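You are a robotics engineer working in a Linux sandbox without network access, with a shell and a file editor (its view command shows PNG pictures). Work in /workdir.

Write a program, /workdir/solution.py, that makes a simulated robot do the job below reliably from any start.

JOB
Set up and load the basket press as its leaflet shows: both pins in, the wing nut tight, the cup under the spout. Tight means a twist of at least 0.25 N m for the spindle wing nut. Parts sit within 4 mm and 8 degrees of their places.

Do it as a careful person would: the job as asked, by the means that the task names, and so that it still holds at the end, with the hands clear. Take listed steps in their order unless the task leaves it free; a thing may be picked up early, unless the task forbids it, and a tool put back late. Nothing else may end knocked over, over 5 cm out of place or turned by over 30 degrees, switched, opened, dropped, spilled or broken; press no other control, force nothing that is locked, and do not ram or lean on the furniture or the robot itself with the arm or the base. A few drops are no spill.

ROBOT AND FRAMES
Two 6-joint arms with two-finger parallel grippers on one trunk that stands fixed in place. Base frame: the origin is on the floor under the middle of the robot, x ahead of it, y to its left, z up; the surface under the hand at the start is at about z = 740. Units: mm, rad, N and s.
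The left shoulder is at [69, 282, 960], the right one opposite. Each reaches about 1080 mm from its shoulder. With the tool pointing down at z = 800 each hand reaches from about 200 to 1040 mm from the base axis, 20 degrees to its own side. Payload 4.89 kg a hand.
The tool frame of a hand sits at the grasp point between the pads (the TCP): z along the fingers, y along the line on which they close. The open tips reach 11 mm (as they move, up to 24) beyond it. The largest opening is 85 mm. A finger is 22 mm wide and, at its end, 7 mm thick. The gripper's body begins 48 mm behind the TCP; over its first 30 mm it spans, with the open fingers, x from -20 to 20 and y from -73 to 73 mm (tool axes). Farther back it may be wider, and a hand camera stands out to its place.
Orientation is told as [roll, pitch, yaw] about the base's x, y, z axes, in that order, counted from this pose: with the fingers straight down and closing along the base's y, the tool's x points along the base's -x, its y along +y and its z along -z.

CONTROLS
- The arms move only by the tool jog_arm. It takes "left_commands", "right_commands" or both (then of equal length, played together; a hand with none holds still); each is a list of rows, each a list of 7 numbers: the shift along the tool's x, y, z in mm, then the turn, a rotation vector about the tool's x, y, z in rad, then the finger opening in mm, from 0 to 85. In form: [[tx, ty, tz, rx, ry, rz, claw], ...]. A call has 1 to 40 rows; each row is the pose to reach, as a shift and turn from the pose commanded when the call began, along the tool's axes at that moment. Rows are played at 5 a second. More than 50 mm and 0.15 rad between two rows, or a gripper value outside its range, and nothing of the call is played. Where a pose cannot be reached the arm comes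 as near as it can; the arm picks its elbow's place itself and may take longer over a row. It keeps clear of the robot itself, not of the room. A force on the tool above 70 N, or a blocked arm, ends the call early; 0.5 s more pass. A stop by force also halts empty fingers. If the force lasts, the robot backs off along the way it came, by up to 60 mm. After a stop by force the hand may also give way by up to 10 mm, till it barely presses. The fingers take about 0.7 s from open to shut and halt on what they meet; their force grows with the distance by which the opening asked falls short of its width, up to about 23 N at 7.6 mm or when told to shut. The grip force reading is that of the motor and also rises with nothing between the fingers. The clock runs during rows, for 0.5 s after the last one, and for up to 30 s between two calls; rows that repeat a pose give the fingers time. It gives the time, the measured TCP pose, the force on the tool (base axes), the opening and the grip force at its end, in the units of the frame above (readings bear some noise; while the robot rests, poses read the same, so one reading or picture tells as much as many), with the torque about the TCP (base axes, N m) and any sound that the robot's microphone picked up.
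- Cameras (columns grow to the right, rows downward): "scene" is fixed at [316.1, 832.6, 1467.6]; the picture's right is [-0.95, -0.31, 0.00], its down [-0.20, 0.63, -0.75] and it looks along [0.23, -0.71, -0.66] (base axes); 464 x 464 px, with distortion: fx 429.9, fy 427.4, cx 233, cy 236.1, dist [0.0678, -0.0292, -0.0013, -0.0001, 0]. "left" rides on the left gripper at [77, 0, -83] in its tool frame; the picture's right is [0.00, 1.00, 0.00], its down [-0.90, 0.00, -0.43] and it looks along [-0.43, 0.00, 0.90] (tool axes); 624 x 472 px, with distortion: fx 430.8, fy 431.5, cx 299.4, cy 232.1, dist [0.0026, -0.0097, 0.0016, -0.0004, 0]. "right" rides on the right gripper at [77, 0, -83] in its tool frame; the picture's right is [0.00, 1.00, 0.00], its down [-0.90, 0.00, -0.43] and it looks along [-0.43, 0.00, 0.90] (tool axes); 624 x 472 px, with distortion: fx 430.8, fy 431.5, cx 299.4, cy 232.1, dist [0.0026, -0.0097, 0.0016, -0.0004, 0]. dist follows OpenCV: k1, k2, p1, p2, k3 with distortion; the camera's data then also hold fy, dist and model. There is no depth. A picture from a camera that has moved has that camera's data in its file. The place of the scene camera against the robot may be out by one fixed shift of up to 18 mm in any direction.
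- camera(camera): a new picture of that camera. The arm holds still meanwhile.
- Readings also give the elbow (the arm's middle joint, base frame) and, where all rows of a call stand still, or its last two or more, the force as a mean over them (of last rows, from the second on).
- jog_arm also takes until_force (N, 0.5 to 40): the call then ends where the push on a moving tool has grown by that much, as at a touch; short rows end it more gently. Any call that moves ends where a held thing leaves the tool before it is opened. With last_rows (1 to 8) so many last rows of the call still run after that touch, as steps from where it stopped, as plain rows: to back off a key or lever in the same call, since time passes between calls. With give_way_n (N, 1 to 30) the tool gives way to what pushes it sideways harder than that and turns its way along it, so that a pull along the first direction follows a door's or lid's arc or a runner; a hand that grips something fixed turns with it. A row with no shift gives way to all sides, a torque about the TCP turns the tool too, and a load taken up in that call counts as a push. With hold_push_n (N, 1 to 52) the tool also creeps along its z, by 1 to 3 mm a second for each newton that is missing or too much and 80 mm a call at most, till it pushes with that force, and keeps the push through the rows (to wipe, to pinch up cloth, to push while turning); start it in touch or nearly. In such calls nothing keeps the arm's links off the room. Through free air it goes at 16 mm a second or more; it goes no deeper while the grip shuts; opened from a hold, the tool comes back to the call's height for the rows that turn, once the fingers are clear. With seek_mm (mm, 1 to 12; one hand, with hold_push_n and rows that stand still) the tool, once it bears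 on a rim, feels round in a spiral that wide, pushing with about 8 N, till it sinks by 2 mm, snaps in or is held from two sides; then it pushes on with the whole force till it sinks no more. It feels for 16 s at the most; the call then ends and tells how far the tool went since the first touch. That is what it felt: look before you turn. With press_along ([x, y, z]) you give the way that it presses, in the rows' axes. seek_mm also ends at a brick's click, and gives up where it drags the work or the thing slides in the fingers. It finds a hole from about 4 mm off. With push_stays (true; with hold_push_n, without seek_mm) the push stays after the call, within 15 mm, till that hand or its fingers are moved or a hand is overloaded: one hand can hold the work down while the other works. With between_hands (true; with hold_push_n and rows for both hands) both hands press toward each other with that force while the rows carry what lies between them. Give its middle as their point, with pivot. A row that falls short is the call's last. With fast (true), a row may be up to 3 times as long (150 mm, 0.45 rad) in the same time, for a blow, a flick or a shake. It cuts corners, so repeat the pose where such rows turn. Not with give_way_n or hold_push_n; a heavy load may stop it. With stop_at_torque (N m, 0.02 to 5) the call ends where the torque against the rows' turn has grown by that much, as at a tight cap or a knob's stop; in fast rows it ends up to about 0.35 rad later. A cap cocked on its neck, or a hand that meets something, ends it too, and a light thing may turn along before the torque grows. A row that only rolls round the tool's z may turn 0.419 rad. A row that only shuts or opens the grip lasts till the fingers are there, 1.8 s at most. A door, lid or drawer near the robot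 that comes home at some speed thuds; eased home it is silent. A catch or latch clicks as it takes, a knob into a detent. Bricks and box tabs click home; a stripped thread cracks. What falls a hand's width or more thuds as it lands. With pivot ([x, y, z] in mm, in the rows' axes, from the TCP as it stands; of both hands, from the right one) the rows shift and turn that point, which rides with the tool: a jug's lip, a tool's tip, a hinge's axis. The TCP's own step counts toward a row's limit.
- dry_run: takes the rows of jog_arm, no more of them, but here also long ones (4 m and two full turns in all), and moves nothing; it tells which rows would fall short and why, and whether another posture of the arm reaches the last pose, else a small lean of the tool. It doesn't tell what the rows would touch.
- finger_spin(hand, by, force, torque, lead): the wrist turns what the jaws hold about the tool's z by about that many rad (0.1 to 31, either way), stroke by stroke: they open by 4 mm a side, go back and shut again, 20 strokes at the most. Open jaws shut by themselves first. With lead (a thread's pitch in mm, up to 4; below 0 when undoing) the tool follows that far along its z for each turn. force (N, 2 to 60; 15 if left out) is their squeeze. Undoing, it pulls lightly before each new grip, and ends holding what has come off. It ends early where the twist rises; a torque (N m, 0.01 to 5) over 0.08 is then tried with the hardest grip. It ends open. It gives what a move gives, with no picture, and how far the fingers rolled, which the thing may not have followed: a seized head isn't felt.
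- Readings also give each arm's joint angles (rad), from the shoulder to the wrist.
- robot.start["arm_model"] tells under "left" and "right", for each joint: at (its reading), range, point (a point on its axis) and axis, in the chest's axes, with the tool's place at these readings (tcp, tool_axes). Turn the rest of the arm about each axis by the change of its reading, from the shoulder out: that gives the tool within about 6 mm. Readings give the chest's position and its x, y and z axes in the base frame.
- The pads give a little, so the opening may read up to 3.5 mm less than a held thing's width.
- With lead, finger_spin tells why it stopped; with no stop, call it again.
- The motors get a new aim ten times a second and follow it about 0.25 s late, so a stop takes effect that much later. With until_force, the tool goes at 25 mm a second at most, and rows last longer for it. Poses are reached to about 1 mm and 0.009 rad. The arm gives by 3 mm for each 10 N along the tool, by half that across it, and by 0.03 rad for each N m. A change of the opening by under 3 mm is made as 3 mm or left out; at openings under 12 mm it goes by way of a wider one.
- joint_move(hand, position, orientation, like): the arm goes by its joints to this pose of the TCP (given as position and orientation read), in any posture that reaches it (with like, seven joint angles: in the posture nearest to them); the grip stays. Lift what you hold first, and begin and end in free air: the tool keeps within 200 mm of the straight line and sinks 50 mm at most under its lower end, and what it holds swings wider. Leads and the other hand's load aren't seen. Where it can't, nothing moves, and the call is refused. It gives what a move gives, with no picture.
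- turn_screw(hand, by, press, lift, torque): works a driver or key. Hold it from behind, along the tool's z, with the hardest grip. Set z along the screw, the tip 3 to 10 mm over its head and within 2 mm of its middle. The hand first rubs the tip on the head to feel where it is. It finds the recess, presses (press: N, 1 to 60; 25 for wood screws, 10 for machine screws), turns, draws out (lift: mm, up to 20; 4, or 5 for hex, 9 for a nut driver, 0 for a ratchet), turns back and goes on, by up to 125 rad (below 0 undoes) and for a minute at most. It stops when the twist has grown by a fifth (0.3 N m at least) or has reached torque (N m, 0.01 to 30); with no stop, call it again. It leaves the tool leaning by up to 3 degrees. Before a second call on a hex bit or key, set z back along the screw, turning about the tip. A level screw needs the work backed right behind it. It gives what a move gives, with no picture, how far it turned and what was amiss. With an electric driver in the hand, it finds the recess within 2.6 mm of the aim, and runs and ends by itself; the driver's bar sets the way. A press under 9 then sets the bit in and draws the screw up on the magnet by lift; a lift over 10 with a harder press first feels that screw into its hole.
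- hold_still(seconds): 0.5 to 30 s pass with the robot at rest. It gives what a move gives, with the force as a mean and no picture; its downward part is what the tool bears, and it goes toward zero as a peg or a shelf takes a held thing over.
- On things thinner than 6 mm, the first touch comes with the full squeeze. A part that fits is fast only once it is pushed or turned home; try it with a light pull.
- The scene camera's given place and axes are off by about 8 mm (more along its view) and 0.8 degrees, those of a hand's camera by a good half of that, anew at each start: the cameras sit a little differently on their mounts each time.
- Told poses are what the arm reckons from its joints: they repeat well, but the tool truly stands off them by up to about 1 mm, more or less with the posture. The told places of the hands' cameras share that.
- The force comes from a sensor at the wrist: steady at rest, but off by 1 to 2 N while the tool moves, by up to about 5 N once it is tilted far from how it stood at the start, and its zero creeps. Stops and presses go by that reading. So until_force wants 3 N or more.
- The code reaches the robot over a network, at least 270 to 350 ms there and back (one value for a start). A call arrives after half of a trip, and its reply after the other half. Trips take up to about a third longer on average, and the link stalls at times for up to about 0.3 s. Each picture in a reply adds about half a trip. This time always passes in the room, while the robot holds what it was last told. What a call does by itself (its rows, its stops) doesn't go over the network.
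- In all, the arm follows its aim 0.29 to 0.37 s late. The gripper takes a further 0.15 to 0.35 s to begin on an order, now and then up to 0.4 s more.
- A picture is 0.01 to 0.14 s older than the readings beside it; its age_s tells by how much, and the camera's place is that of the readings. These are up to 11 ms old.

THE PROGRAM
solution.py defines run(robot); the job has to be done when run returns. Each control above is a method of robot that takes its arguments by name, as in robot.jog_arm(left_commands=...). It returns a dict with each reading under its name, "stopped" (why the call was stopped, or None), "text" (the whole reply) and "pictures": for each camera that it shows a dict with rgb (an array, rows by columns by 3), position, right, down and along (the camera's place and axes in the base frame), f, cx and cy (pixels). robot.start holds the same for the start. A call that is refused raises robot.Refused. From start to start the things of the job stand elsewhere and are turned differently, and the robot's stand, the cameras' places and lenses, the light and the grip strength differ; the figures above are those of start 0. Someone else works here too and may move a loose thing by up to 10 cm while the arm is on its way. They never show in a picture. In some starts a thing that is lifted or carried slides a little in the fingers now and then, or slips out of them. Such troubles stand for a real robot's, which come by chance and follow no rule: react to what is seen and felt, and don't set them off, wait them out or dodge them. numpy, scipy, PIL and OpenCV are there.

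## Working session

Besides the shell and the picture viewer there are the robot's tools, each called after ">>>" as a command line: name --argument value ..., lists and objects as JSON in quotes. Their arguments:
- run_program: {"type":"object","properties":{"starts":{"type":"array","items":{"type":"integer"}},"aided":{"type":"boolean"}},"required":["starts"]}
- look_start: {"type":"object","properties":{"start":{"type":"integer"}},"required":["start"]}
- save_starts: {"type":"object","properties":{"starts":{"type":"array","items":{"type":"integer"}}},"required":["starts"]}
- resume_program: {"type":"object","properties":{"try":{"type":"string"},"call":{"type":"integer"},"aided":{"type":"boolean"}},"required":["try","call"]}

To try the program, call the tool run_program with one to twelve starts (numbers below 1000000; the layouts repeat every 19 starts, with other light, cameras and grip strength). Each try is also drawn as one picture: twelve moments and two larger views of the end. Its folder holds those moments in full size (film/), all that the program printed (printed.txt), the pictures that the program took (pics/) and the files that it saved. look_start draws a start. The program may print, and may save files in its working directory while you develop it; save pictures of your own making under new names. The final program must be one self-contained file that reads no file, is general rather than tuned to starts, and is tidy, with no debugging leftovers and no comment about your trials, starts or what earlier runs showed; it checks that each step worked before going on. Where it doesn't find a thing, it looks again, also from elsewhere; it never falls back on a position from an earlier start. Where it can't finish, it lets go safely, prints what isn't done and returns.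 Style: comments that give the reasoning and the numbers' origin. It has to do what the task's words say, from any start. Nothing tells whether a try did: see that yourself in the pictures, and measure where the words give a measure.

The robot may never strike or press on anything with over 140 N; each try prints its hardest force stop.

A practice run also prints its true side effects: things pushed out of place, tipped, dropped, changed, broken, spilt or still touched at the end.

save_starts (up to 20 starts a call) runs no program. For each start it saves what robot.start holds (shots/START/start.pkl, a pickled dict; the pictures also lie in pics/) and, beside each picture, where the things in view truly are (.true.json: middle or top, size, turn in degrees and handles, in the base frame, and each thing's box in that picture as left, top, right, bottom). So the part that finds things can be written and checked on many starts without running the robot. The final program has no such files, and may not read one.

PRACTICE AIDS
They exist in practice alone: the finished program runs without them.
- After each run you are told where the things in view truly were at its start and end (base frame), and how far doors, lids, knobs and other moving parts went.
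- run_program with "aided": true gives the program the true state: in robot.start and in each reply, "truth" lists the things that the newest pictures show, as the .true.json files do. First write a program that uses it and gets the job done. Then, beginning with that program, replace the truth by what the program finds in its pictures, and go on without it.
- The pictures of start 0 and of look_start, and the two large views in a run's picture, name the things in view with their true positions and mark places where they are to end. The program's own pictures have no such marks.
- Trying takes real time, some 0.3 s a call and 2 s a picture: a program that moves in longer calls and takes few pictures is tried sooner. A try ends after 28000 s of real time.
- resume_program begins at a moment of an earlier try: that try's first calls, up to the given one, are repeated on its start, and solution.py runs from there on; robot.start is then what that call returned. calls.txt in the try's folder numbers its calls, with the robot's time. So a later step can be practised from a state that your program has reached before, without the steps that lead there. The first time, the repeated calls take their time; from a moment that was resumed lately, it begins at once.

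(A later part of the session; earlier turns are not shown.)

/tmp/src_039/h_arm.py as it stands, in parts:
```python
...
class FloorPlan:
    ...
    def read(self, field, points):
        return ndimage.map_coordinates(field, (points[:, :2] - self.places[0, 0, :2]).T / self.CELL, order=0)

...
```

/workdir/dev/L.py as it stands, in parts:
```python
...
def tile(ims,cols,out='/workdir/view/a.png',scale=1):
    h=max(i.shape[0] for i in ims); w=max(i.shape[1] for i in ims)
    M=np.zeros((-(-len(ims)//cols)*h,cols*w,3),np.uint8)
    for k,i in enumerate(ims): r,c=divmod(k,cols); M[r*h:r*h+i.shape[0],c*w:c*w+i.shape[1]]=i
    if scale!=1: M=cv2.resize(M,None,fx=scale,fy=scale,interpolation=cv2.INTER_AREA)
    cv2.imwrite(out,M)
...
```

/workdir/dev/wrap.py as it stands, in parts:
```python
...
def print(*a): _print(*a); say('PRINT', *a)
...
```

>>> run_program --starts '[154,136,137,138,139,140,141,142,143,144,145,146]' --aided false

```text
start 154: the program ran to its end; ended at 1330 s after 474 calls; force stops 0; side effects: none; picture: runs/041_start154/film.png
truly, at the start (base frame, mm): black-hooped basket half middle [710.0, -286.0, 776.0], turned 91.0 degrees; silver-hooped basket half middle [808.0, -275.0, 776.0], turned -89.0 degrees; basket pin middle [908.0, 146.0, 747.0], turned -115.0 degrees; mash bag middle [886.0, -267.0, 766.0], turned 89.0 degrees; half-moon board middle [980.0, -188.0, 747.0], turned 117.0 degrees; press block middle [730.0, 85.0, 753.0], turned -137.0 degrees; basket pin middle [798.0, 295.0, 747.0], turned 30.0 degrees; mash bag middle [965.0, -405.0, 766.0], turned 29.0 degrees; half-moon board middle [1047.0, 39.0, 747.0], turned -94.0 degrees; press block middle [780.0, 185.0, 753.0], turned -28.0 degrees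; thrust plate middle [1030.0, 179.0, 751.0], turned 34.0 degrees; must cup middle [755.0, -425.0, 761.0], turned 136.0 degrees; spindle wing nut middle [597.0, 312.0, 752.0], turned 34.0 degrees; press leaflet middle [539.0, -57.0, 873.0], turned 88.0 degrees; star nut middle [679.0, -525.0, 750.0], turned 90.0 degrees; star nut middle [761.0, -525.0, 750.0], turned 90.0 degrees
truly, at the end (base frame, mm): black-hooped basket half middle [740.0, -60.0, 842.0], turned 90.0 degrees; silver-hooped basket half middle [791.0, -60.0, 842.0], turned -90.0 degrees; basket pin middle [765.0, -137.0, 860.0], turned -146.0 degrees; mash bag middle [740.0, -62.0, 832.0], turned 92.0 degrees; half-moon board middle [740.0, -59.0, 865.0], turned 90.0 degrees; press block middle [765.0, -39.0, 885.0], turned -90.0 degrees; basket pin middle [765.0, 17.0, 860.0], turned 30.0 degrees; half-moon board middle [792.0, -59.0, 865.0], turned -89.0 degrees; press block middle [766.0, -79.0, 885.0], turned 90.0 degrees; thrust plate middle [766.0, -60.0, 909.0], turned -53.0 degrees; must cup middle [881.0, -60.0, 769.0], turned -103.0 degrees; spindle wing nut middle [765.0, -60.0, 932.0], turned 170.0 degrees; finial nut middle [510.0, 530.0, 757.0], turned 90.0 degrees; iron vine leaf middle [510.0, 625.0, 746.0], turned -90.0 degrees; filter leaflet middle [527.0, -850.0, 873.0], turned 90.0 degrees
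silver-hooped half: the silver-hooped half is not between the pads
The press is set up and loaded.

start 136: the program ran to its end; ended at 889 s after 359 calls; force stops 0; side effects: none; picture: runs/041_start136/film.png
truly, at the start (base frame, mm): black-hooped basket half middle [710.0, 289.0, 776.0], turned -89.0 degrees; silver-hooped basket half middle [533.0, 288.0, 776.0], turned 116.0 degrees; basket pin middle [835.0, -265.0, 747.0], turned -126.0 degrees; mash bag middle [409.0, 196.0, 766.0], turned 99.0 degrees; half-moon board middle [658.0, -96.0, 747.0], turned -35.0 degrees; press block middle [450.0, 78.0, 753.0], turned 0.0 degrees; basket pin middle [535.0, -111.0, 747.0], turned -167.0 degrees; mash bag middle [336.0, 462.0, 766.0], turned -68.0 degrees; half-moon board middle [414.0, -173.0, 747.0], turned 24.0 degrees; press block middle [419.0, -29.0, 753.0], turned -20.0 degrees; thrust plate middle [543.0, -199.0, 751.0], turned -107.0 degrees; must cup middle [561.0, 500.0, 761.0], turned 62.0 degrees; spindle wing nut middle [895.0, -111.0, 752.0], turned 87.0 degrees; pin block middle [715.0, -205.0, 751.0], turned -90.0 degrees
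truly, at the end (base frame, mm): black-hooped basket half middle [661.0, 110.0, 842.0], turned -90.0 degrees; silver-hooped basket half middle [609.0, 111.0, 842.0], turned 89.0 degrees; basket pin middle [635.0, 33.0, 860.0], turned -135.0 degrees; mash bag middle [609.0, 111.0, 832.0], turned 92.0 degrees; half-moon board middle [660.0, 109.0, 865.0], turned -90.0 degrees; press block middle [636.0, 90.0, 885.0], turned 90.0 degrees; basket pin middle [636.0, 187.0, 860.0], turned -20.0 degrees; half-moon board middle [610.0, 112.0, 865.0], turned 89.0 degrees; press block middle [634.0, 129.0, 885.0], turned -90.0 degrees; thrust plate middle [636.0, 110.0, 909.0], turned -111.0 degrees; must cup middle [519.0, 109.0, 769.0], turned 61.0 degrees; spindle wing nut middle [635.0, 110.0, 932.0], turned -32.0 degrees; siphon leaflet middle [571.0, -510.0, 873.0], turned 90.0 degrees; thrust collar middle [495.0, 575.0, 744.0], turned -90.0 degrees; filter plate middle [475.0, 700.0, 746.0], turned -90.0 degrees
The press is set up and loaded.

start 137: the program ran to its end; ended at 1279 s after 488 calls; force stops 0; side effects: none; picture: runs/041_start137/film.png
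truly, at the start (base frame, mm): black-hooped basket half middle [738.0, 351.0, 776.0], turned 48.0 degrees; silver-hooped basket half middle [591.0, 252.0, 776.0], turned 99.0 degrees; basket pin middle [500.0, -277.0, 747.0], turned -87.0 degrees; mash bag middle [461.0, 135.0, 766.0], turned -156.0 degrees; half-moon board middle [423.0, -69.0, 747.0], turned 12.0 degrees; press block middle [610.0, -208.0, 753.0], turned 152.0 degrees; basket pin middle [672.0, -194.0, 747.0], turned 16.0 degrees; mash bag middle [444.0, 391.0, 766.0], turned -133.0 degrees; half-moon board middle [456.0, -179.0, 747.0], turned 9.0 degrees; press block middle [399.0, 32.0, 753.0], turned -59.0 degrees; thrust plate middle [377.0, -310.0, 751.0], turned -170.0 degrees; must cup middle [554.0, 420.0, 761.0], turned 85.0 degrees; spindle wing nut middle [784.0, -416.0, 752.0], turned -174.0 degrees; pin block middle [715.0, -305.0, 751.0], turned -90.0 degrees; siphon leaflet middle [571.0, -610.0, 873.0], turned 90.0 degrees; press leaflet middle [879.0, 10.0, 873.0], turned -90.0 degrees
truly, at the end (base frame, mm): black-hooped basket half middle [661.0, 10.0, 842.0], turned -90.0 degrees; silver-hooped basket half middle [609.0, 9.0, 842.0], turned 90.0 degrees; basket pin middle [635.0, -67.0, 860.0], turned -137.0 degrees; mash bag middle [610.0, 12.0, 832.0], turned 91.0 degrees; half-moon board middle [661.0, 11.0, 865.0], turned -90.0 degrees; press block middle [635.0, -10.0, 885.0], turned 90.0 degrees; basket pin middle [635.0, 87.0, 860.0], turned -19.0 degrees; half-moon board middle [610.0, 11.0, 865.0], turned -90.0 degrees; press block middle [633.0, 29.0, 885.0], turned -90.0 degrees; thrust plate middle [635.0, 9.0, 909.0], turned -167.0 degrees; must cup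 middle [519.0, 10.0, 769.0], turned 87.0 degrees; spindle wing nut middle [635.0, 10.0, 932.0], turned 151.0 degrees; siphon leaflet middle [571.0, -610.0, 873.0], turned 90.0 degrees; filter plate middle [475.0, 600.0, 746.0], turned -90.0 degrees; thrust collar middle [495.0, 475.0, 744.0], turned -90.0 degrees
black-hooped half: the black-hooped half slipped out of the fingers
second pin: the pin cannot be set down as it is held
back board: the half-moon board slipped out of the fingers
The press is set up and loaded.

start 138: the program ran to its end; ended at 777 s after 299 calls; force stops 0; side effects: none; picture: runs/041_start138/film.png
truly, at the start (base frame, mm): black-hooped basket half middle [901.0, 182.0, 776.0], turned -91.0 degrees; silver-hooped basket half middle [804.0, 161.0, 776.0], turned 89.0 degrees; basket pin middle [925.0, -477.0, 747.0], turned -149.0 degrees; mash bag middle [662.0, 130.0, 766.0], turned -62.0 degrees; half-moon board middle [638.0, -33.0, 747.0], turned -17.0 degrees; press block middle [753.0, -263.0, 753.0], turned 173.0 degrees; basket pin middle [851.0, -191.0, 747.0], turned -82.0 degrees; mash bag middle [719.0, 272.0, 766.0], turned -99.0 degrees; half-moon board middle [625.0, -339.0, 747.0], turned -10.0 degrees; press block middle [641.0, -194.0, 753.0], turned 144.0 degrees; thrust plate middle [826.0, -375.0, 751.0], turned -63.0 degrees; must cup middle [642.0, 270.0, 761.0], turned 78.0 degrees; spindle wing nut middle [814.0, -258.0, 752.0], turned -132.0 degrees; thrust collar middle [695.0, 425.0, 744.0], turned -90.0 degrees
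truly, at the end (base frame, mm): black-hooped basket half middle [861.0, -40.0, 842.0], turned -90.0 degrees; silver-hooped basket half middle [809.0, -40.0, 842.0], turned 90.0 degrees; basket pin middle [925.0, -477.0, 747.0], turned -149.0 degrees; mash bag middle [662.0, 130.0, 766.0], turned -62.0 degrees; half-moon board middle [638.0, -33.0, 747.0], turned -17.0 degrees; press block middle [753.0, -263.0, 753.0], turned 173.0 degrees; basket pin middle [834.0, -117.0, 860.0], turned 143.0 degrees; mash bag middle [719.0, 272.0, 766.0], turned -99.0 degrees; half-moon board middle [625.0, -339.0, 747.0], turned -10.0 degrees; press block middle [641.0, -194.0, 753.0], turned 144.0 degrees; thrust plate middle [826.0, -375.0, 751.0], turned -63.0 degrees; must cup middle [642.0, 270.0, 761.0], turned 78.0 degrees; spindle wing nut middle [814.0, -258.0, 752.0], turned -132.0 degrees
second pin: no grasp was found for the pin
second pin: no grasp was found for the pin
second pin: no grasp was found for the pin
second pin: no grasp was found for the pin
second pin: no grasp was found for the pin
second pin: no grasp was found for the pin
second pin: no grasp was found for the pin
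second pin: no grasp was found for the pin
second pin: no grasp was found for the pin
second pin: no grasp was found for the pin
second pin: no grasp was found for the pin
second pin: no grasp was found for the pin
second pin: no grasp was found for the pin
second pin: no grasp was found for the pin
second pin: no grasp was found for the pin
second pin: no grasp was found for the pin
second pin: no grasp was found for the pin
second pin: no grasp was found for the pin
second pin: no grasp was found for the pin
second pin: no grasp was found for the pin
Stopped: the second pin did not get into its place
Not done: second pin, back mash bag, front mash bag, back board, front board, first block, second block, thrust plate, wing nut, cup

start 139: the program ran to its end; ended at 1106 s after 422 calls; force stops 0; side effects: none; picture: runs/041_start139/film.png
truly, at the start (base frame, mm): black-hooped basket half middle [715.0, 215.0, 776.0], turned -88.0 degrees; silver-hooped basket half middle [592.0, 245.0, 776.0], turned 116.0 degrees; basket pin middle [651.0, -207.0, 747.0], turned -31.0 degrees; mash bag middle [411.0, 145.0, 766.0], turned 15.0 degrees; half-moon board middle [374.0, -189.0, 747.0], turned 11.0 degrees; press block middle [663.0, -139.0, 753.0], turned 90.0 degrees; basket pin middle [680.0, -109.0, 747.0], turned -103.0 degrees; mash bag middle [465.0, 257.0, 766.0], turned 116.0 degrees; half-moon board middle [475.0, -310.0, 747.0], turned 101.0 degrees; press block middle [352.0, 54.0, 753.0], turned -55.0 degrees; thrust plate middle [853.0, -321.0, 751.0], turned 152.0 degrees; must cup middle [780.0, 405.0, 761.0], turned -171.0 degrees; spindle wing nut middle [553.0, -188.0, 752.0], turned -64.0 degrees
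truly, at the end (base frame, mm): black-hooped basket half middle [661.0, 10.0, 842.0], turned -90.0 degrees; silver-hooped basket half middle [608.0, 11.0, 842.0], turned 90.0 degrees; mash bag middle [611.0, 11.0, 832.0], turned 91.0 degrees; press block middle [635.0, -9.0, 885.0], turned -90.0 degrees; half-moon board middle [609.0, 10.0, 865.0], turned 91.0 degrees; press block middle [636.0, 29.0, 885.0], turned -90.0 degrees; must cup middle [519.0, 10.0, 769.0], turned -172.0 degrees; siphon leaflet middle [571.0, -610.0, 873.0], turned 90.0 degrees
back mash bag: the mash bag slipped out of the fingers
The press is set up and loaded.

start 140: the program ran to its end; ended at 965 s after 380 calls; force stops 0; side effects: none; picture: runs/041_start140/film.png
truly, at the start (base frame, mm): black-hooped basket half middle [663.0, 368.0, 776.0], turned -15.0 degrees; silver-hooped basket half middle [592.0, 210.0, 776.0], turned 138.0 degrees; basket pin middle [704.0, -344.0, 747.0], turned 171.0 degrees; mash bag middle [417.0, 171.0, 766.0], turned -60.0 degrees; half-moon board middle [412.0, -15.0, 747.0], turned 74.0 degrees; press block middle [806.0, -354.0, 753.0], turned -108.0 degrees; basket pin middle [559.0, -142.0, 747.0], turned -86.0 degrees; mash bag middle [410.0, 327.0, 766.0], turned -85.0 degrees; half-moon board middle [368.0, -206.0, 747.0], turned 146.0 degrees; press block middle [571.0, -287.0, 753.0], turned -55.0 degrees; thrust plate middle [687.0, -82.0, 751.0], turned -134.0 degrees; must cup middle [521.0, 357.0, 761.0], turned 38.0 degrees; spindle wing nut middle [822.0, -233.0, 752.0], turned -143.0 degrees; siphon leaflet middle [571.0, -560.0, 873.0], turned 90.0 degrees
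truly, at the end (base frame, mm): black-hooped basket half middle [661.0, 60.0, 842.0], turned -90.0 degrees; silver-hooped basket half middle [609.0, 60.0, 842.0], turned 89.0 degrees; basket pin middle [636.0, 137.0, 860.0], turned -18.0 degrees; mash bag middle [608.0, 60.0, 832.0], turned 89.0 degrees; half-moon board middle [661.0, 61.0, 865.0], turned -90.0 degrees; press block middle [635.0, 80.0, 885.0], turned 90.0 degrees; basket pin middle [635.0, -17.0, 860.0], turned -140.0 degrees; mash bag middle [662.0, 60.0, 832.0], turned -86.0 degrees; half-moon board middle [610.0, 60.0, 865.0], turned 90.0 degrees; press block middle [635.0, 40.0, 885.0], turned -90.0 degrees; thrust plate middle [636.0, 60.0, 909.0], turned -134.0 degrees; must cup middle [519.0, 60.0, 769.0], turned -66.0 degrees; spindle wing nut middle [635.0, 60.0, 932.0], turned 149.0 degrees; siphon leaflet middle [571.0, -560.0, 873.0], turned 90.0 degrees; thrust collar middle [495.0, 525.0, 744.0], turned -90.0 degrees
The press is set up and loaded.

start 141: the program ran to its end; ended at 1146 s after 437 calls; force stops 0; side effects: none; picture: runs/041_start141/film.png
truly, at the start (base frame, mm): black-hooped basket half middle [718.0, 295.0, 776.0], turned -92.0 degrees; silver-hooped basket half middle [567.0, 341.0, 776.0], turned -95.0 degrees; basket pin middle [712.0, -60.0, 747.0], turned 119.0 degrees; mash bag middle [430.0, 347.0, 766.0], turned -137.0 degrees; half-moon board middle [431.0, 238.0, 747.0], turned -9.0 degrees; press block middle [454.0, 41.0, 753.0], turned -10.0 degrees; basket pin middle [758.0, -293.0, 747.0], turned 91.0 degrees; mash bag middle [392.0, 509.0, 766.0], turned -4.0 degrees; half-moon board middle [322.0, -73.0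, 747.0], turned 86.0 degrees; press block middle [824.0, -301.0, 753.0], turned 169.0 degrees; thrust plate middle [380.0, 65.0, 751.0], turned -89.0 degrees; must cup middle [643.0, 480.0, 761.0], turned -109.0 degrees; spindle wing nut middle [597.0, -148.0, 752.0], turned 109.0 degrees; siphon leaflet middle [571.0, -510.0, 873.0], turned 90.0 degrees; pin block middle [715.0, -205.0, 751.0], turned -90.0 degrees; cork ring middle [870.0, -385.0, 749.0], turned -90.0 degrees
truly, at the end (base frame, mm): black-hooped basket half middle [661.0, 110.0, 842.0], turned -90.0 degrees; silver-hooped basket half middle [609.0, 110.0, 842.0], turned 90.0 degrees; basket pin middle [635.0, 33.0, 860.0], turned -126.0 degrees; half-moon board middle [609.0, 110.0, 865.0], turned 92.0 degrees; press block middle [635.0, 90.0, 885.0], turned 90.0 degrees; basket pin middle [636.0, 187.0, 860.0], turned -23.0 degrees; mash bag middle [608.0, 108.0, 832.0], turned 89.0 degrees; half-moon board middle [660.0, 111.0, 865.0], turned -89.0 degrees; press block middle [635.0, 130.0, 885.0], turned 90.0 degrees; thrust plate middle [635.0, 110.0, 909.0], turned 98.0 degrees; must cup middle [520.0, 110.0, 769.0], turned -107.0 degrees; spindle wing nut middle [635.0, 110.0, 932.0], turned 13.0 degrees; siphon leaflet middle [571.0, -510.0, 873.0], turned 90.0 degrees; thrust collar middle [495.0, 575.0, 744.0], turned -90.0 degrees; filter plate middle [475.0, 700.0, 746.0], turned -90.0 degrees
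thrust plate: the thrust plate is not between the pads
The press is set up and loaded.

start 142: the program ran to its end; ended at 1597 s after 562 calls; force stops 0; side effects: none; picture: runs/041_start142/film.png
truly, at the start (base frame, mm): black-hooped basket half middle [698.0, 323.0, 776.0], turned -91.0 degrees; silver-hooped basket half middle [364.0, 429.0, 776.0], turned -40.0 degrees; basket pin middle [537.0, -16.0, 747.0], turned 78.0 degrees; mash bag middle [579.0, 302.0, 766.0], turned -120.0 degrees; half-moon board middle [426.0, 259.0, 747.0], turned -58.0 degrees; press block middle [396.0, -11.0, 753.0], turned -120.0 degrees; basket pin middle [818.0, -183.0, 747.0], turned -49.0 degrees; mash bag middle [540.0, 466.0, 766.0], turned -94.0 degrees; half-moon board middle [600.0, -190.0, 747.0], turned 26.0 degrees; press block middle [650.0, -95.0, 753.0], turned -108.0 degrees; thrust plate middle [807.0, -293.0, 751.0], turned -126.0 degrees; must cup middle [759.0, 465.0, 761.0], turned -94.0 degrees; spindle wing nut middle [500.0, -113.0, 752.0], turned -179.0 degrees; pin block middle [715.0, -205.0, 751.0], turned -90.0 degrees
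truly, at the end (base frame, mm): black-hooped basket half middle [661.0, 110.0, 842.0], turned -89.0 degrees; silver-hooped basket half middle [609.0, 110.0, 842.0], turned 91.0 degrees; basket pin middle [634.0, 187.0, 860.0], turned -45.0 degrees; half-moon board middle [661.0, 109.0, 865.0], turned -90.0 degrees; press block middle [635.0, 90.0, 885.0], turned -90.0 degrees; basket pin middle [635.0, 33.0, 860.0], turned -139.0 degrees; mash bag middle [609.0, 112.0, 832.0], turned -88.0 degrees; half-moon board middle [609.0, 108.0, 865.0], turned 90.0 degrees; press block middle [635.0, 129.0, 885.0], turned -90.0 degrees; thrust plate middle [636.0, 109.0, 909.0], turned -126.0 degrees; must cup middle [518.0, 110.0, 769.0], turned -25.0 degrees; spindle wing nut middle [635.0, 110.0, 932.0], turned -33.0 degrees; siphon leaflet middle [571.0, -510.0, 873.0], turned 90.0 degrees; thrust collar middle [495.0, 575.0, 744.0], turned -90.0 degrees; filter plate middle [475.0, 700.0, 746.0], turned -90.0 degrees
back mash bag: the mash bag slipped out of the fingers
front mash bag: the mash bag slipped out of the fingers
wing nut: the wing nut slipped out of the fingers
wing nut: the wing nut slipped out of the fingers
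The press is set up and loaded.

start 143: the program ran to its end; ended at 1067 s after 410 calls; force stops 0; side effects: none; picture: runs/041_start143/film.png
truly, at the start (base frame, mm): black-hooped basket half middle [741.0, 208.0, 776.0], turned -87.0 degrees; silver-hooped basket half middle [628.0, 230.0, 776.0], turned 73.0 degrees; basket pin middle [728.0, -156.0, 747.0], turned 53.0 degrees; mash bag middle [468.0, 227.0, 766.0], turned -24.0 degrees; half-moon board middle [462.0, 68.0, 747.0], turned -86.0 degrees; press block middle [779.0, -203.0, 753.0], turned -1.0 degrees; basket pin middle [693.0, -257.0, 747.0], turned 59.0 degrees; mash bag middle [639.0, 384.0, 766.0], turned 16.0 degrees; half-moon board middle [475.0, -288.0, 747.0], turned 54.0 degrees; press block middle [637.0, -185.0, 753.0], turned -111.0 degrees; thrust plate middle [604.0, -283.0, 751.0], turned -141.0 degrees; must cup middle [869.0, 293.0, 761.0], turned -10.0 degrees; spindle wing nut middle [910.0, -322.0, 752.0], turned -10.0 degrees; thrust collar middle [545.0, 475.0, 744.0], turned -90.0 degrees; thrust collar middle [627.0, 475.0, 744.0], turned -90.0 degrees; star nut middle [689.0, 475.0, 750.0], turned -90.0 degrees
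truly, at the end (base frame, mm): black-hooped basket half middle [712.0, 10.0, 842.0], turned -90.0 degrees; silver-hooped basket half middle [659.0, 10.0, 842.0], turned 90.0 degrees; basket pin middle [685.0, -67.0, 860.0], turned -135.0 degrees; half-moon board middle [711.0, 11.0, 865.0], turned -88.0 degrees; press block middle [686.0, -11.0, 885.0], turned 90.0 degrees; basket pin middle [685.0, 87.0, 860.0], turned -69.0 degrees; mash bag middle [659.0, 9.0, 832.0], turned 90.0 degrees; half-moon board middle [658.0, 10.0, 865.0], turned 90.0 degrees; press block middle [685.0, 29.0, 885.0], turned -89.0 degrees; thrust plate middle [685.0, 10.0, 909.0], turned -127.0 degrees; must cup middle [568.0, 11.0, 769.0], turned 65.0 degrees; spindle wing nut middle [685.0, 10.0, 932.0], turned -123.0 degrees; filter plate middle [525.0, 600.0, 746.0], turned -90.0 degrees; siphon leaflet middle [621.0, -610.0, 873.0], turned 90.0 degrees
black-hooped half: the fingers met something on the way to the black-hooped half
The press is set up and loaded.

start 144: the program ran to its end; ended at 1136 s after 429 calls; force stops 0; side effects: none; picture: runs/041_start144/film.png
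truly, at the start (base frame, mm): black-hooped basket half middle [704.0, 269.0, 776.0], turned -81.0 degrees; silver-hooped basket half middle [551.0, 241.0, 776.0], turned -170.0 degrees; basket pin middle [632.0, -127.0, 747.0], turned 138.0 degrees; mash bag middle [486.0, 116.0, 766.0], turned -82.0 degrees; half-moon board middle [517.0, -24.0, 747.0], turned 142.0 degrees; press block middle [772.0, -97.0, 753.0], turned 176.0 degrees; basket pin middle [590.0, -207.0, 747.0], turned -128.0 degrees; mash bag middle [553.0, 366.0, 766.0], turned 124.0 degrees; half-moon board middle [434.0, -181.0, 747.0], turned 59.0 degrees; press block middle [870.0, -234.0, 753.0], turned 174.0 degrees; thrust plate middle [910.0, -321.0, 751.0], turned 178.0 degrees; must cup middle [831.0, 381.0, 761.0], turned 87.0 degrees; spindle wing nut middle [718.0, -245.0, 752.0], turned -34.0 degrees
truly, at the end (base frame, mm): black-hooped basket half middle [762.0, 60.0, 842.0], turned -90.0 degrees; silver-hooped basket half middle [709.0, 60.0, 842.0], turned 90.0 degrees; basket pin middle [736.0, 137.0, 860.0], turned -55.0 degrees; mash bag middle [710.0, 60.0, 832.0], turned 91.0 degrees; half-moon board middle [709.0, 61.0, 865.0], turned 91.0 degrees; press block middle [734.0, 79.0, 885.0], turned 90.0 degrees; basket pin middle [735.0, -17.0, 860.0], turned -161.0 degrees; half-moon board middle [760.0, 61.0, 865.0], turned -89.0 degrees; press block middle [735.0, 40.0, 885.0], turned 90.0 degrees; thrust plate middle [735.0, 59.0, 909.0], turned 173.0 degrees; must cup middle [619.0, 60.0, 769.0], turned -15.0 degrees; spindle wing nut middle [735.0, 60.0, 932.0], turned -166.0 degrees
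front mash bag: the fingers met something on the way to the mash bag
The press is set up and loaded.

start 145: the program ran to its end; ended at 1080 s after 436 calls; force stops 0; side effects: none; picture: runs/041_start145/film.png
truly, at the start (base frame, mm): black-hooped basket half middle [890.0, 473.0, 776.0], turned -177.0 degrees; silver-hooped basket half middle [753.0, 281.0, 776.0], turned -170.0 degrees; basket pin middle [659.0, -232.0, 747.0], turned 13.0 degrees; mash bag middle [492.0, 204.0, 766.0], turned -101.0 degrees; half-moon board middle [645.0, -69.0, 747.0], turned 178.0 degrees; press block middle [481.0, 60.0, 753.0], turned -28.0 degrees; basket pin middle [812.0, -23.0, 747.0], turned 109.0 degrees; mash bag middle [596.0, 280.0, 766.0], turned -60.0 degrees; half-moon board middle [484.0, -260.0, 747.0], turned -50.0 degrees; press block middle [527.0, -55.0, 753.0], turned -27.0 degrees; thrust plate middle [821.0, -104.0, 751.0], turned -113.0 degrees; must cup middle [649.0, 424.0, 761.0], turned 161.0 degrees; spindle wing nut middle [944.0, -166.0, 752.0], turned -114.0 degrees
truly, at the end (base frame, mm): black-hooped basket half middle [761.0, 110.0, 842.0], turned -90.0 degrees; silver-hooped basket half middle [709.0, 110.0, 842.0], turned 90.0 degrees; mash bag middle [712.0, 109.0, 832.0], turned 90.0 degrees; half-moon board middle [761.0, 110.0, 865.0], turned -89.0 degrees; press block middle [735.0, 90.0, 885.0], turned 90.0 degrees; half-moon board middle [710.0, 110.0, 865.0], turned 90.0 degrees; press block middle [736.0, 130.0, 885.0], turned -91.0 degrees; must cup middle [619.0, 110.0, 769.0], turned 58.0 degrees
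The press is set up and loaded.

start 146: the program ran to its end; ended at 1083 s after 410 calls; force stops 0; side effects: none; picture: runs/041_start146/film.png
truly, at the start (base frame, mm): black-hooped basket half middle [751.0, 342.0, 776.0], turned -86.0 degrees; silver-hooped basket half middle [589.0, 288.0, 776.0], turned 67.0 degrees; basket pin middle [889.0, -233.0, 747.0], turned 23.0 degrees; mash bag middle [478.0, 73.0, 766.0], turned -56.0 degrees; half-moon board middle [620.0, -24.0, 747.0], turned 31.0 degrees; press block middle [482.0, -103.0, 753.0], turned -18.0 degrees; basket pin middle [831.0, -272.0, 747.0], turned -166.0 degrees; mash bag middle [428.0, 247.0, 766.0], turned -41.0 degrees; half-moon board middle [634.0, -230.0, 747.0], turned 25.0 degrees; press block middle [594.0, -136.0, 753.0], turned -93.0 degrees; thrust plate middle [860.0, -113.0, 751.0], turned 120.0 degrees; must cup middle [707.0, 517.0, 761.0], turned -85.0 degrees; spindle wing nut middle [746.0, -73.0, 752.0], turned 72.0 degrees; siphon leaflet middle [621.0, -510.0, 873.0], turned 90.0 degrees; pin block middle [765.0, -205.0, 751.0], turned -90.0 degrees
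truly, at the end (base frame, mm): black-hooped basket half middle [712.0, 110.0, 842.0], turned -90.0 degrees; silver-hooped basket half middle [659.0, 110.0, 842.0], turned 90.0 degrees; basket pin middle [685.0, 187.0, 860.0], turned 53.0 degrees; mash bag middle [658.0, 110.0, 832.0], turned 93.0 degrees; half-moon board middle [711.0, 111.0, 865.0], turned -89.0 degrees; press block middle [685.0, 89.0, 885.0], turned 90.0 degrees; basket pin middle [685.0, 33.0, 860.0], turned -152.0 degrees; half-moon board middle [660.0, 110.0, 865.0], turned 90.0 degrees; press block middle [684.0, 129.0, 885.0], turned 90.0 degrees; thrust plate middle [685.0, 111.0, 909.0], turned -145.0 degrees; must cup middle [568.0, 110.0, 769.0], turned -10.0 degrees; spindle wing nut middle [685.0, 110.0, 932.0], turned -40.0 degrees; siphon leaflet middle [621.0, -510.0, 873.0], turned 90.0 degrees; thrust collar middle [545.0, 575.0, 744.0], turned -90.0 degrees; filter plate middle [525.0, 700.0, 746.0], turned -90.0 degrees
thrust plate: the thrust plate slipped out of the fingers
The press is set up and loaded.
```

```bash
cd /workdir; ls; ls runs | tail -30; mkdir -p /tmp/src_041 && cp -r src/* /tmp/src_041/ && cp solution.py /tmp/solution_041.py; wc -l solution.py; cat dev/L.py
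```

```text
dev
pics
runs
shots
solution.py
src
start0
trace.txt
view
038_start229
038_start230
038_start231
038_start232
038_start233
038_start234
039_start124
039_start125
039_start126
039_start127
039_start128
039_start129
039_start130
039_start131
039_start132
039_start133
039_start134
039_start135
041_start136
041_start137
041_start138
041_start139
041_start140
041_start141
041_start142
041_start143
041_start144
041_start145
041_start146
041_start154
2720 solution.py
# load the sources into one namespace, plus helpers for offline work
import pickle,glob,json,sys,time,os
for _f in sorted(glob.glob('/workdir/src/[a-z]_*.py')): exec(compile(open(_f).read(),_f,'exec'))
np.set_printoptions(precision=2,suppress=True,linewidth=170)
Z66=np.zeros((6,6))
def load_survey(n):
    L=pickle.load(open(f'/workdir/dev/surv/{n}.pkl','rb'))
    lens={s:Lens() for s in('left','right','scene')}
    views=[View(l['pic'],lens[l['side']],Z66,[(FINGER,l['tool']@T) for T in finger_poses(85)] if 'tool' in l else []) for l in L]
    truth={}
    for f in glob.glob(f'/workdir/shots/{n}/pics/*.true.json'):
        for t in json.load(open(f))['things']: truth[(t['name'],tuple(t['centre']))]=t
    for l in L:
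        for t in l['truth'] or []: truth[(t['name'],tuple(t['centre']))]=t
    return views,lens,list(truth.values())
def draw(view,items,scale=1):
    im=cv2.resize(np.clip(view.image,0,255).astype(np.uint8)[...,::-1],None,fx=scale,fy=scale,interpolation=cv2.INTER_CUBIC).copy()
    for shape,T in items:
        idx=shape.seen_from(apply(inv(T),view.eye))
        for p in view.project(apply(T,shape.points[idx])):
            if abs(p).max()<5000: cv2.circle(im,tuple(np.rint((p+.5)*scale-.5).astype(int).tolist()),0 if scale<2 else 1,(0,255,0),-1)
    return im
def tile(ims,cols,out='/workdir/view/a.png',scale=1):
    h=max(i.shape[0] for i in ims); w=max(i.shape[1] for i in ims)
    M=np.zeros((-(-len(ims)//cols)*h,cols*w,3),np.uint8)
    for k,i in enumerate(ims): r,c=divmod(k,cols); M[r*h:r*h+i.shape[0],c*w:c*w+i.shape[1]]=i
    if scale!=1: M=cv2.resize(M,None,fx=scale,fy=scale,interpolation=cv2.INTER_AREA)
    cv2.imwrite(out,M)
def calibrated_survey(n):
    views,lens,truth=load_survey(n)
    P,offs=pickle.load(open('/workdir/dev/surv/cal.pkl','rb'))[n]
    for k in lens: lens[k].offset=offs[k]
    return views,lens,truth,P
def true_pose(t):
    x,y,z=t['centre']; a=np.radians(t['yaw']); n=t['name']
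    if 'half' in n and 'board' not in n: return flat(x,y,740,a+np.pi/2)@flat(-26)
    if 'bag' in n: return flat(x,y,740,a+np.pi/2)@flat(-25.5)
    if 'board' in n: return flat(x,y,740,a+np.pi/2)@flat(-25.5)
    if n=='press block': return flat(x,y,740,a-np.pi/2)
    if n=='basket pin': return flat(x,y,z,a-np.pi/2)@pose(turn=(0,np.pi/2,0))@flat(z=7)
    return flat(x,y,740,a)
class _R: pass
def run_views(name,fresh=False):
    """Every picture of a run as a View (with .call .truth .side .tool .opening), the arms, and the press pose."""
    s,L=pickle.load(open(f'/workdir/runs/{name}/log.pkl','rb')); r=_R(); r.start=s; w=World(740.)
    arms={k:Arm(r,k,w) for k in('left','right')}; arms['left'].other,arms['right'].other=arms['right'],arms['left']
    out=[]
    for i,(n,k,rep) in enumerate(L):
        if n=='camera':
            a=arms[k['camera']]; v=View(rep['pictures'][a.side],a.lens,a.screws,a.fingers()+a.other.fingers())
            v.call,v.truth,v.side,v.told_tool,v.opening=i+1,rep.get('truth'),a.side,a.told,a.opening; out.append(v)
        elif rep:
            for a in arms.values(): a.note(rep)
    f=f'/workdir/runs/{name}/cal.pkl'
    if fresh or not os.path.exists(f):
        V=out[:22]; learn_wood(V[:12],740); P=Chart(V[:12],*AREA,740).matches(THE_PRESS,THE_PRESS.rests[0])[0]; P=fit(PRESS,P,V[:12],(5,5,0.01,1e-5,1e-5,0.04))[0]
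        P,s1=calibrate(P,V[:12],(6,3,1.5)); P,s2=calibrate(P,V,(4,2,1,0)); pickle.dump((P,s1,s2,[vars(a.lens) for a in arms.values()]),open(f,'wb'))
    P,s1,s2,ls=pickle.load(open(f,'rb'))
    for a,l in zip(arms.values(),ls): vars(a.lens).update(l)
    for v in out: v.tool=v.lens.correction(v.screws)@v.told_tool
    return out,arms,P,(s1,s2)

def plan_from(plan, things):
    class C:
        grid = staticmethod(lambda cell: np.array(plan[0], float)); bare = staticmethod(lambda cell: np.array(plan[1]) > 0)
    return FloorPlan(C, [t for t in things if not t.kind and t.shape in (PRESS, EASEL)])

def pic_views(name):
    """Views of a run of the final build, from its pics folder."""
    n=name.split('start')[1]; s=pickle.load(open(f'/workdir/shots/{n}/start.pkl','rb')); r=_R(); r.start=s; w=World(740.)
    arms={k:Arm(r,k,w) for k in('left','right')}; arms['left'].other,arms['right'].other=arms['right'],arms['left']
    out=[]
    for f in sorted(glob.glob(f'/workdir/runs/{name}/pics/*.png')):
        call,side=os.path.basename(f)[:-4].split('_')
        if call=='000': continue
        pic=json.load(open(f[:-3]+'json')); pic['rgb']=cv2.imread(f)[...,::-1]; a=arms[side]
        tool=View(pic,a.lens,Z66).told@inv(a.mount); j=a.kinematics.solve(tool,-0.15)
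        v=View(pic,a.lens,a.kinematics.screws(j) if j is not None else Z66,[(FINGER,tool@T) for T in finger_poses(85)])
        v.call,v.side,v.told_tool=int(call),side,tool; out.append(v)
    f=f'/workdir/runs/{name}/cal.pkl'
    if not os.path.exists(f):
        V=out[:22]; learn_wood(V[:12],740); P=Chart(V[:12],*AREA,740).matches(THE_PRESS,THE_PRESS.rests[0])[0]; P=fit(PRESS,P,V[:12],(5,5,0.01,1e-5,1e-5,0.04))[0]
        P,s1=calibrate(P,V[:12],(6,3,1.5)); P,s2=calibrate(P,V,(4,2,1,0)); pickle.dump((P,s1,s2,[vars(a.lens) for a in arms.values()]),open(f,'wb'))
    P,s1,s2,ls=pickle.load(open(f,'rb'))
    for a,l in zip(arms.values(),ls): vars(a.lens).update(l)
    return out,arms,P,(s1,s2)

def pic_job(name, V, arms, P):
    """The job as it is after the survey (without track_down)."""
    job=Job(arms['left'].robot); w=job.world; views=V[:22]
    for a in job.arms: a.lens=arms[a.side].lens
    w.press=Thing(PRESS,P); w.things=[w.press]; w.table=P[2,3]
    while len(w.things)<5:
        T=Chart(views[:12],*SURROUNDS,w.table,w.bulk([w.press])).easel()
        if T is None: break
        w.things.append(Thing(EASEL,T,margin=3.0))
    chart=Chart(views,*AREA,w.table,w.easels())
    for kind in STOCK:
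        finds=chart.find(kind,w.bulk(),kind.rests[:1])[:STOCK[kind]]
        w.things+=[Thing(kind.shape,T,kind) for q,T in finds if q>kind.bar]
    w.floor_plan=FloorPlan(Chart(views,*SURROUNDS,w.table,w.easels()),w.things); w.unseen=0
    job.old_views,job.old_poses=views,{t:t.pose for t in w.things if t.kind}
    return job
```

View /workdir/runs/041_start139/film.png

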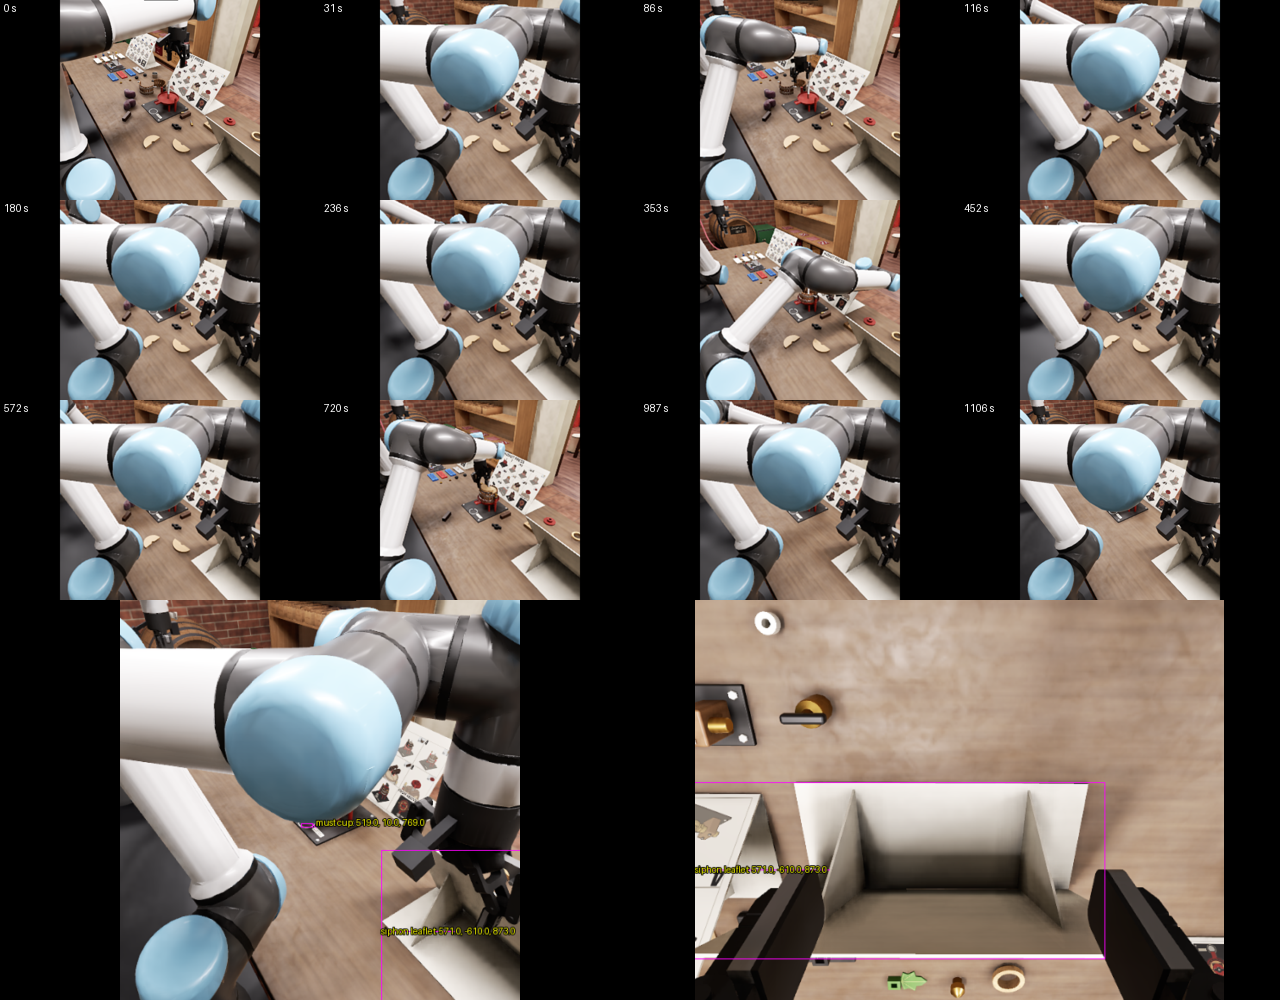

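View /workdir/runs/041_start145/film.png

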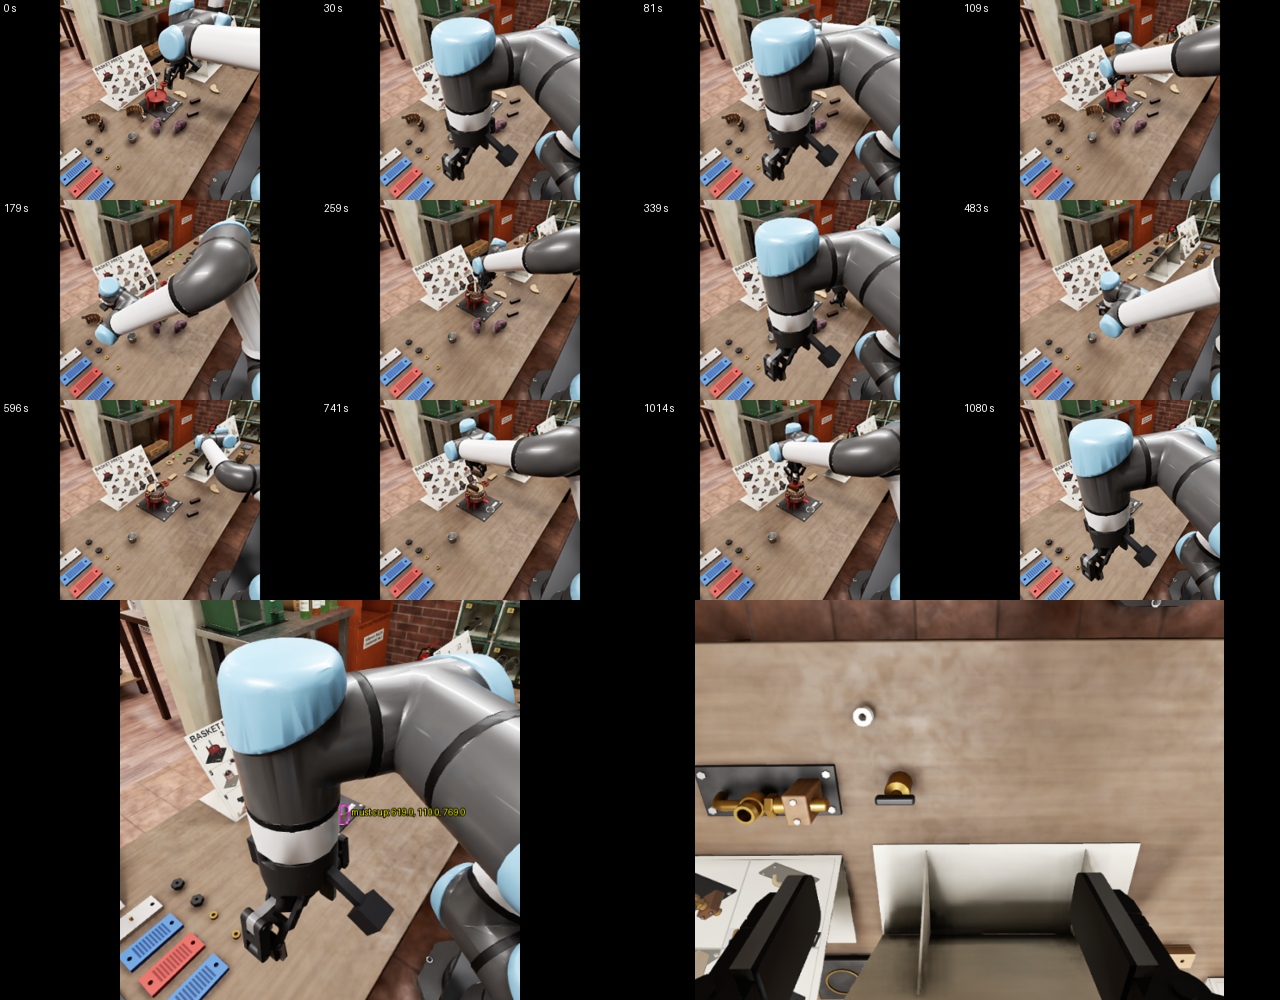

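```bash
cd /workdir; python - <<'E'
exec(open('dev/L.py').read())
ims=[]
for n in (139,145):
    fs=sorted(glob.glob(f'runs/041_start{n}/pics/*.png'),key=lambda f:int(os.path.basename(f).split('_')[0]))
    print(n,[os.path.basename(f) for f in fs[-8:]])
    ims+=[cv2.imread(f) for f in fs[-6:]]
tile(ims,3,scale=0.7)
E
cat runs/041_start138/printed.txt | head -50; cat runs/041_start138/calls.txt | tail -30 | cut -c1-200
```

```text
139 ['370_left.png', '377_left.png', '448_left.png', '450_left.png', '455_left.png', '457_left.png', '460_left.png', '469_left.png']
145 ['386_left.png', '393_left.png', '463_left.png', '465_left.png', '470_left.png', '472_left.png', '475_left.png', '484_left.png']
second pin: no grasp was found for the pin
second pin: no grasp was found for the pin
second pin: no grasp was found for the pin
second pin: no grasp was found for the pin
second pin: no grasp was found for the pin
second pin: no grasp was found for the pin
second pin: no grasp was found for the pin
second pin: no grasp was found for the pin
second pin: no grasp was found for the pin
second pin: no grasp was found for the pin
second pin: no grasp was found for the pin
second pin: no grasp was found for the pin
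second pin: no grasp was found for the pin
second pin: no grasp was found for the pin
second pin: no grasp was found for the pin
second pin: no grasp was found for the pin
second pin: no grasp was found for the pin
second pin: no grasp was found for the pin
second pin: no grasp was found for the pin
second pin: no grasp was found for the pin
Stopped: the second pin did not get into its place
Not done: second pin, back mash bag, front mash bag, back board, front board, first block, second block, thrust plate, wing nut, cup
270 699.8 s camera
271 703.5 s jog_arm
272 703.8 s camera
273 706.8 s jog_arm
274 707.1 s camera
275 710.6 s jog_arm
276 711.0 s camera
277 716.0 s jog_arm
278 716.4 s camera
279 724.0 s jog_arm
280 724.3 s camera
281 728.1 s jog_arm
282 728.4 s camera
283 731.4 s jog_arm
284 731.7 s camera
285 735.3 s jog_arm
286 735.6 s camera
287 740.7 s jog_arm
288 741.0 s camera
289 747.9 s jog_arm
290 748.2 s camera
291 751.9 s jog_arm
292 752.3 s camera
293 755.2 s jog_arm
294 755.5 s camera
295 759.0 s jog_arm
296 759.4 s camera
297 764.5 s jog_arm
298 764.8 s camera
299 776.4 s jog_arm
```

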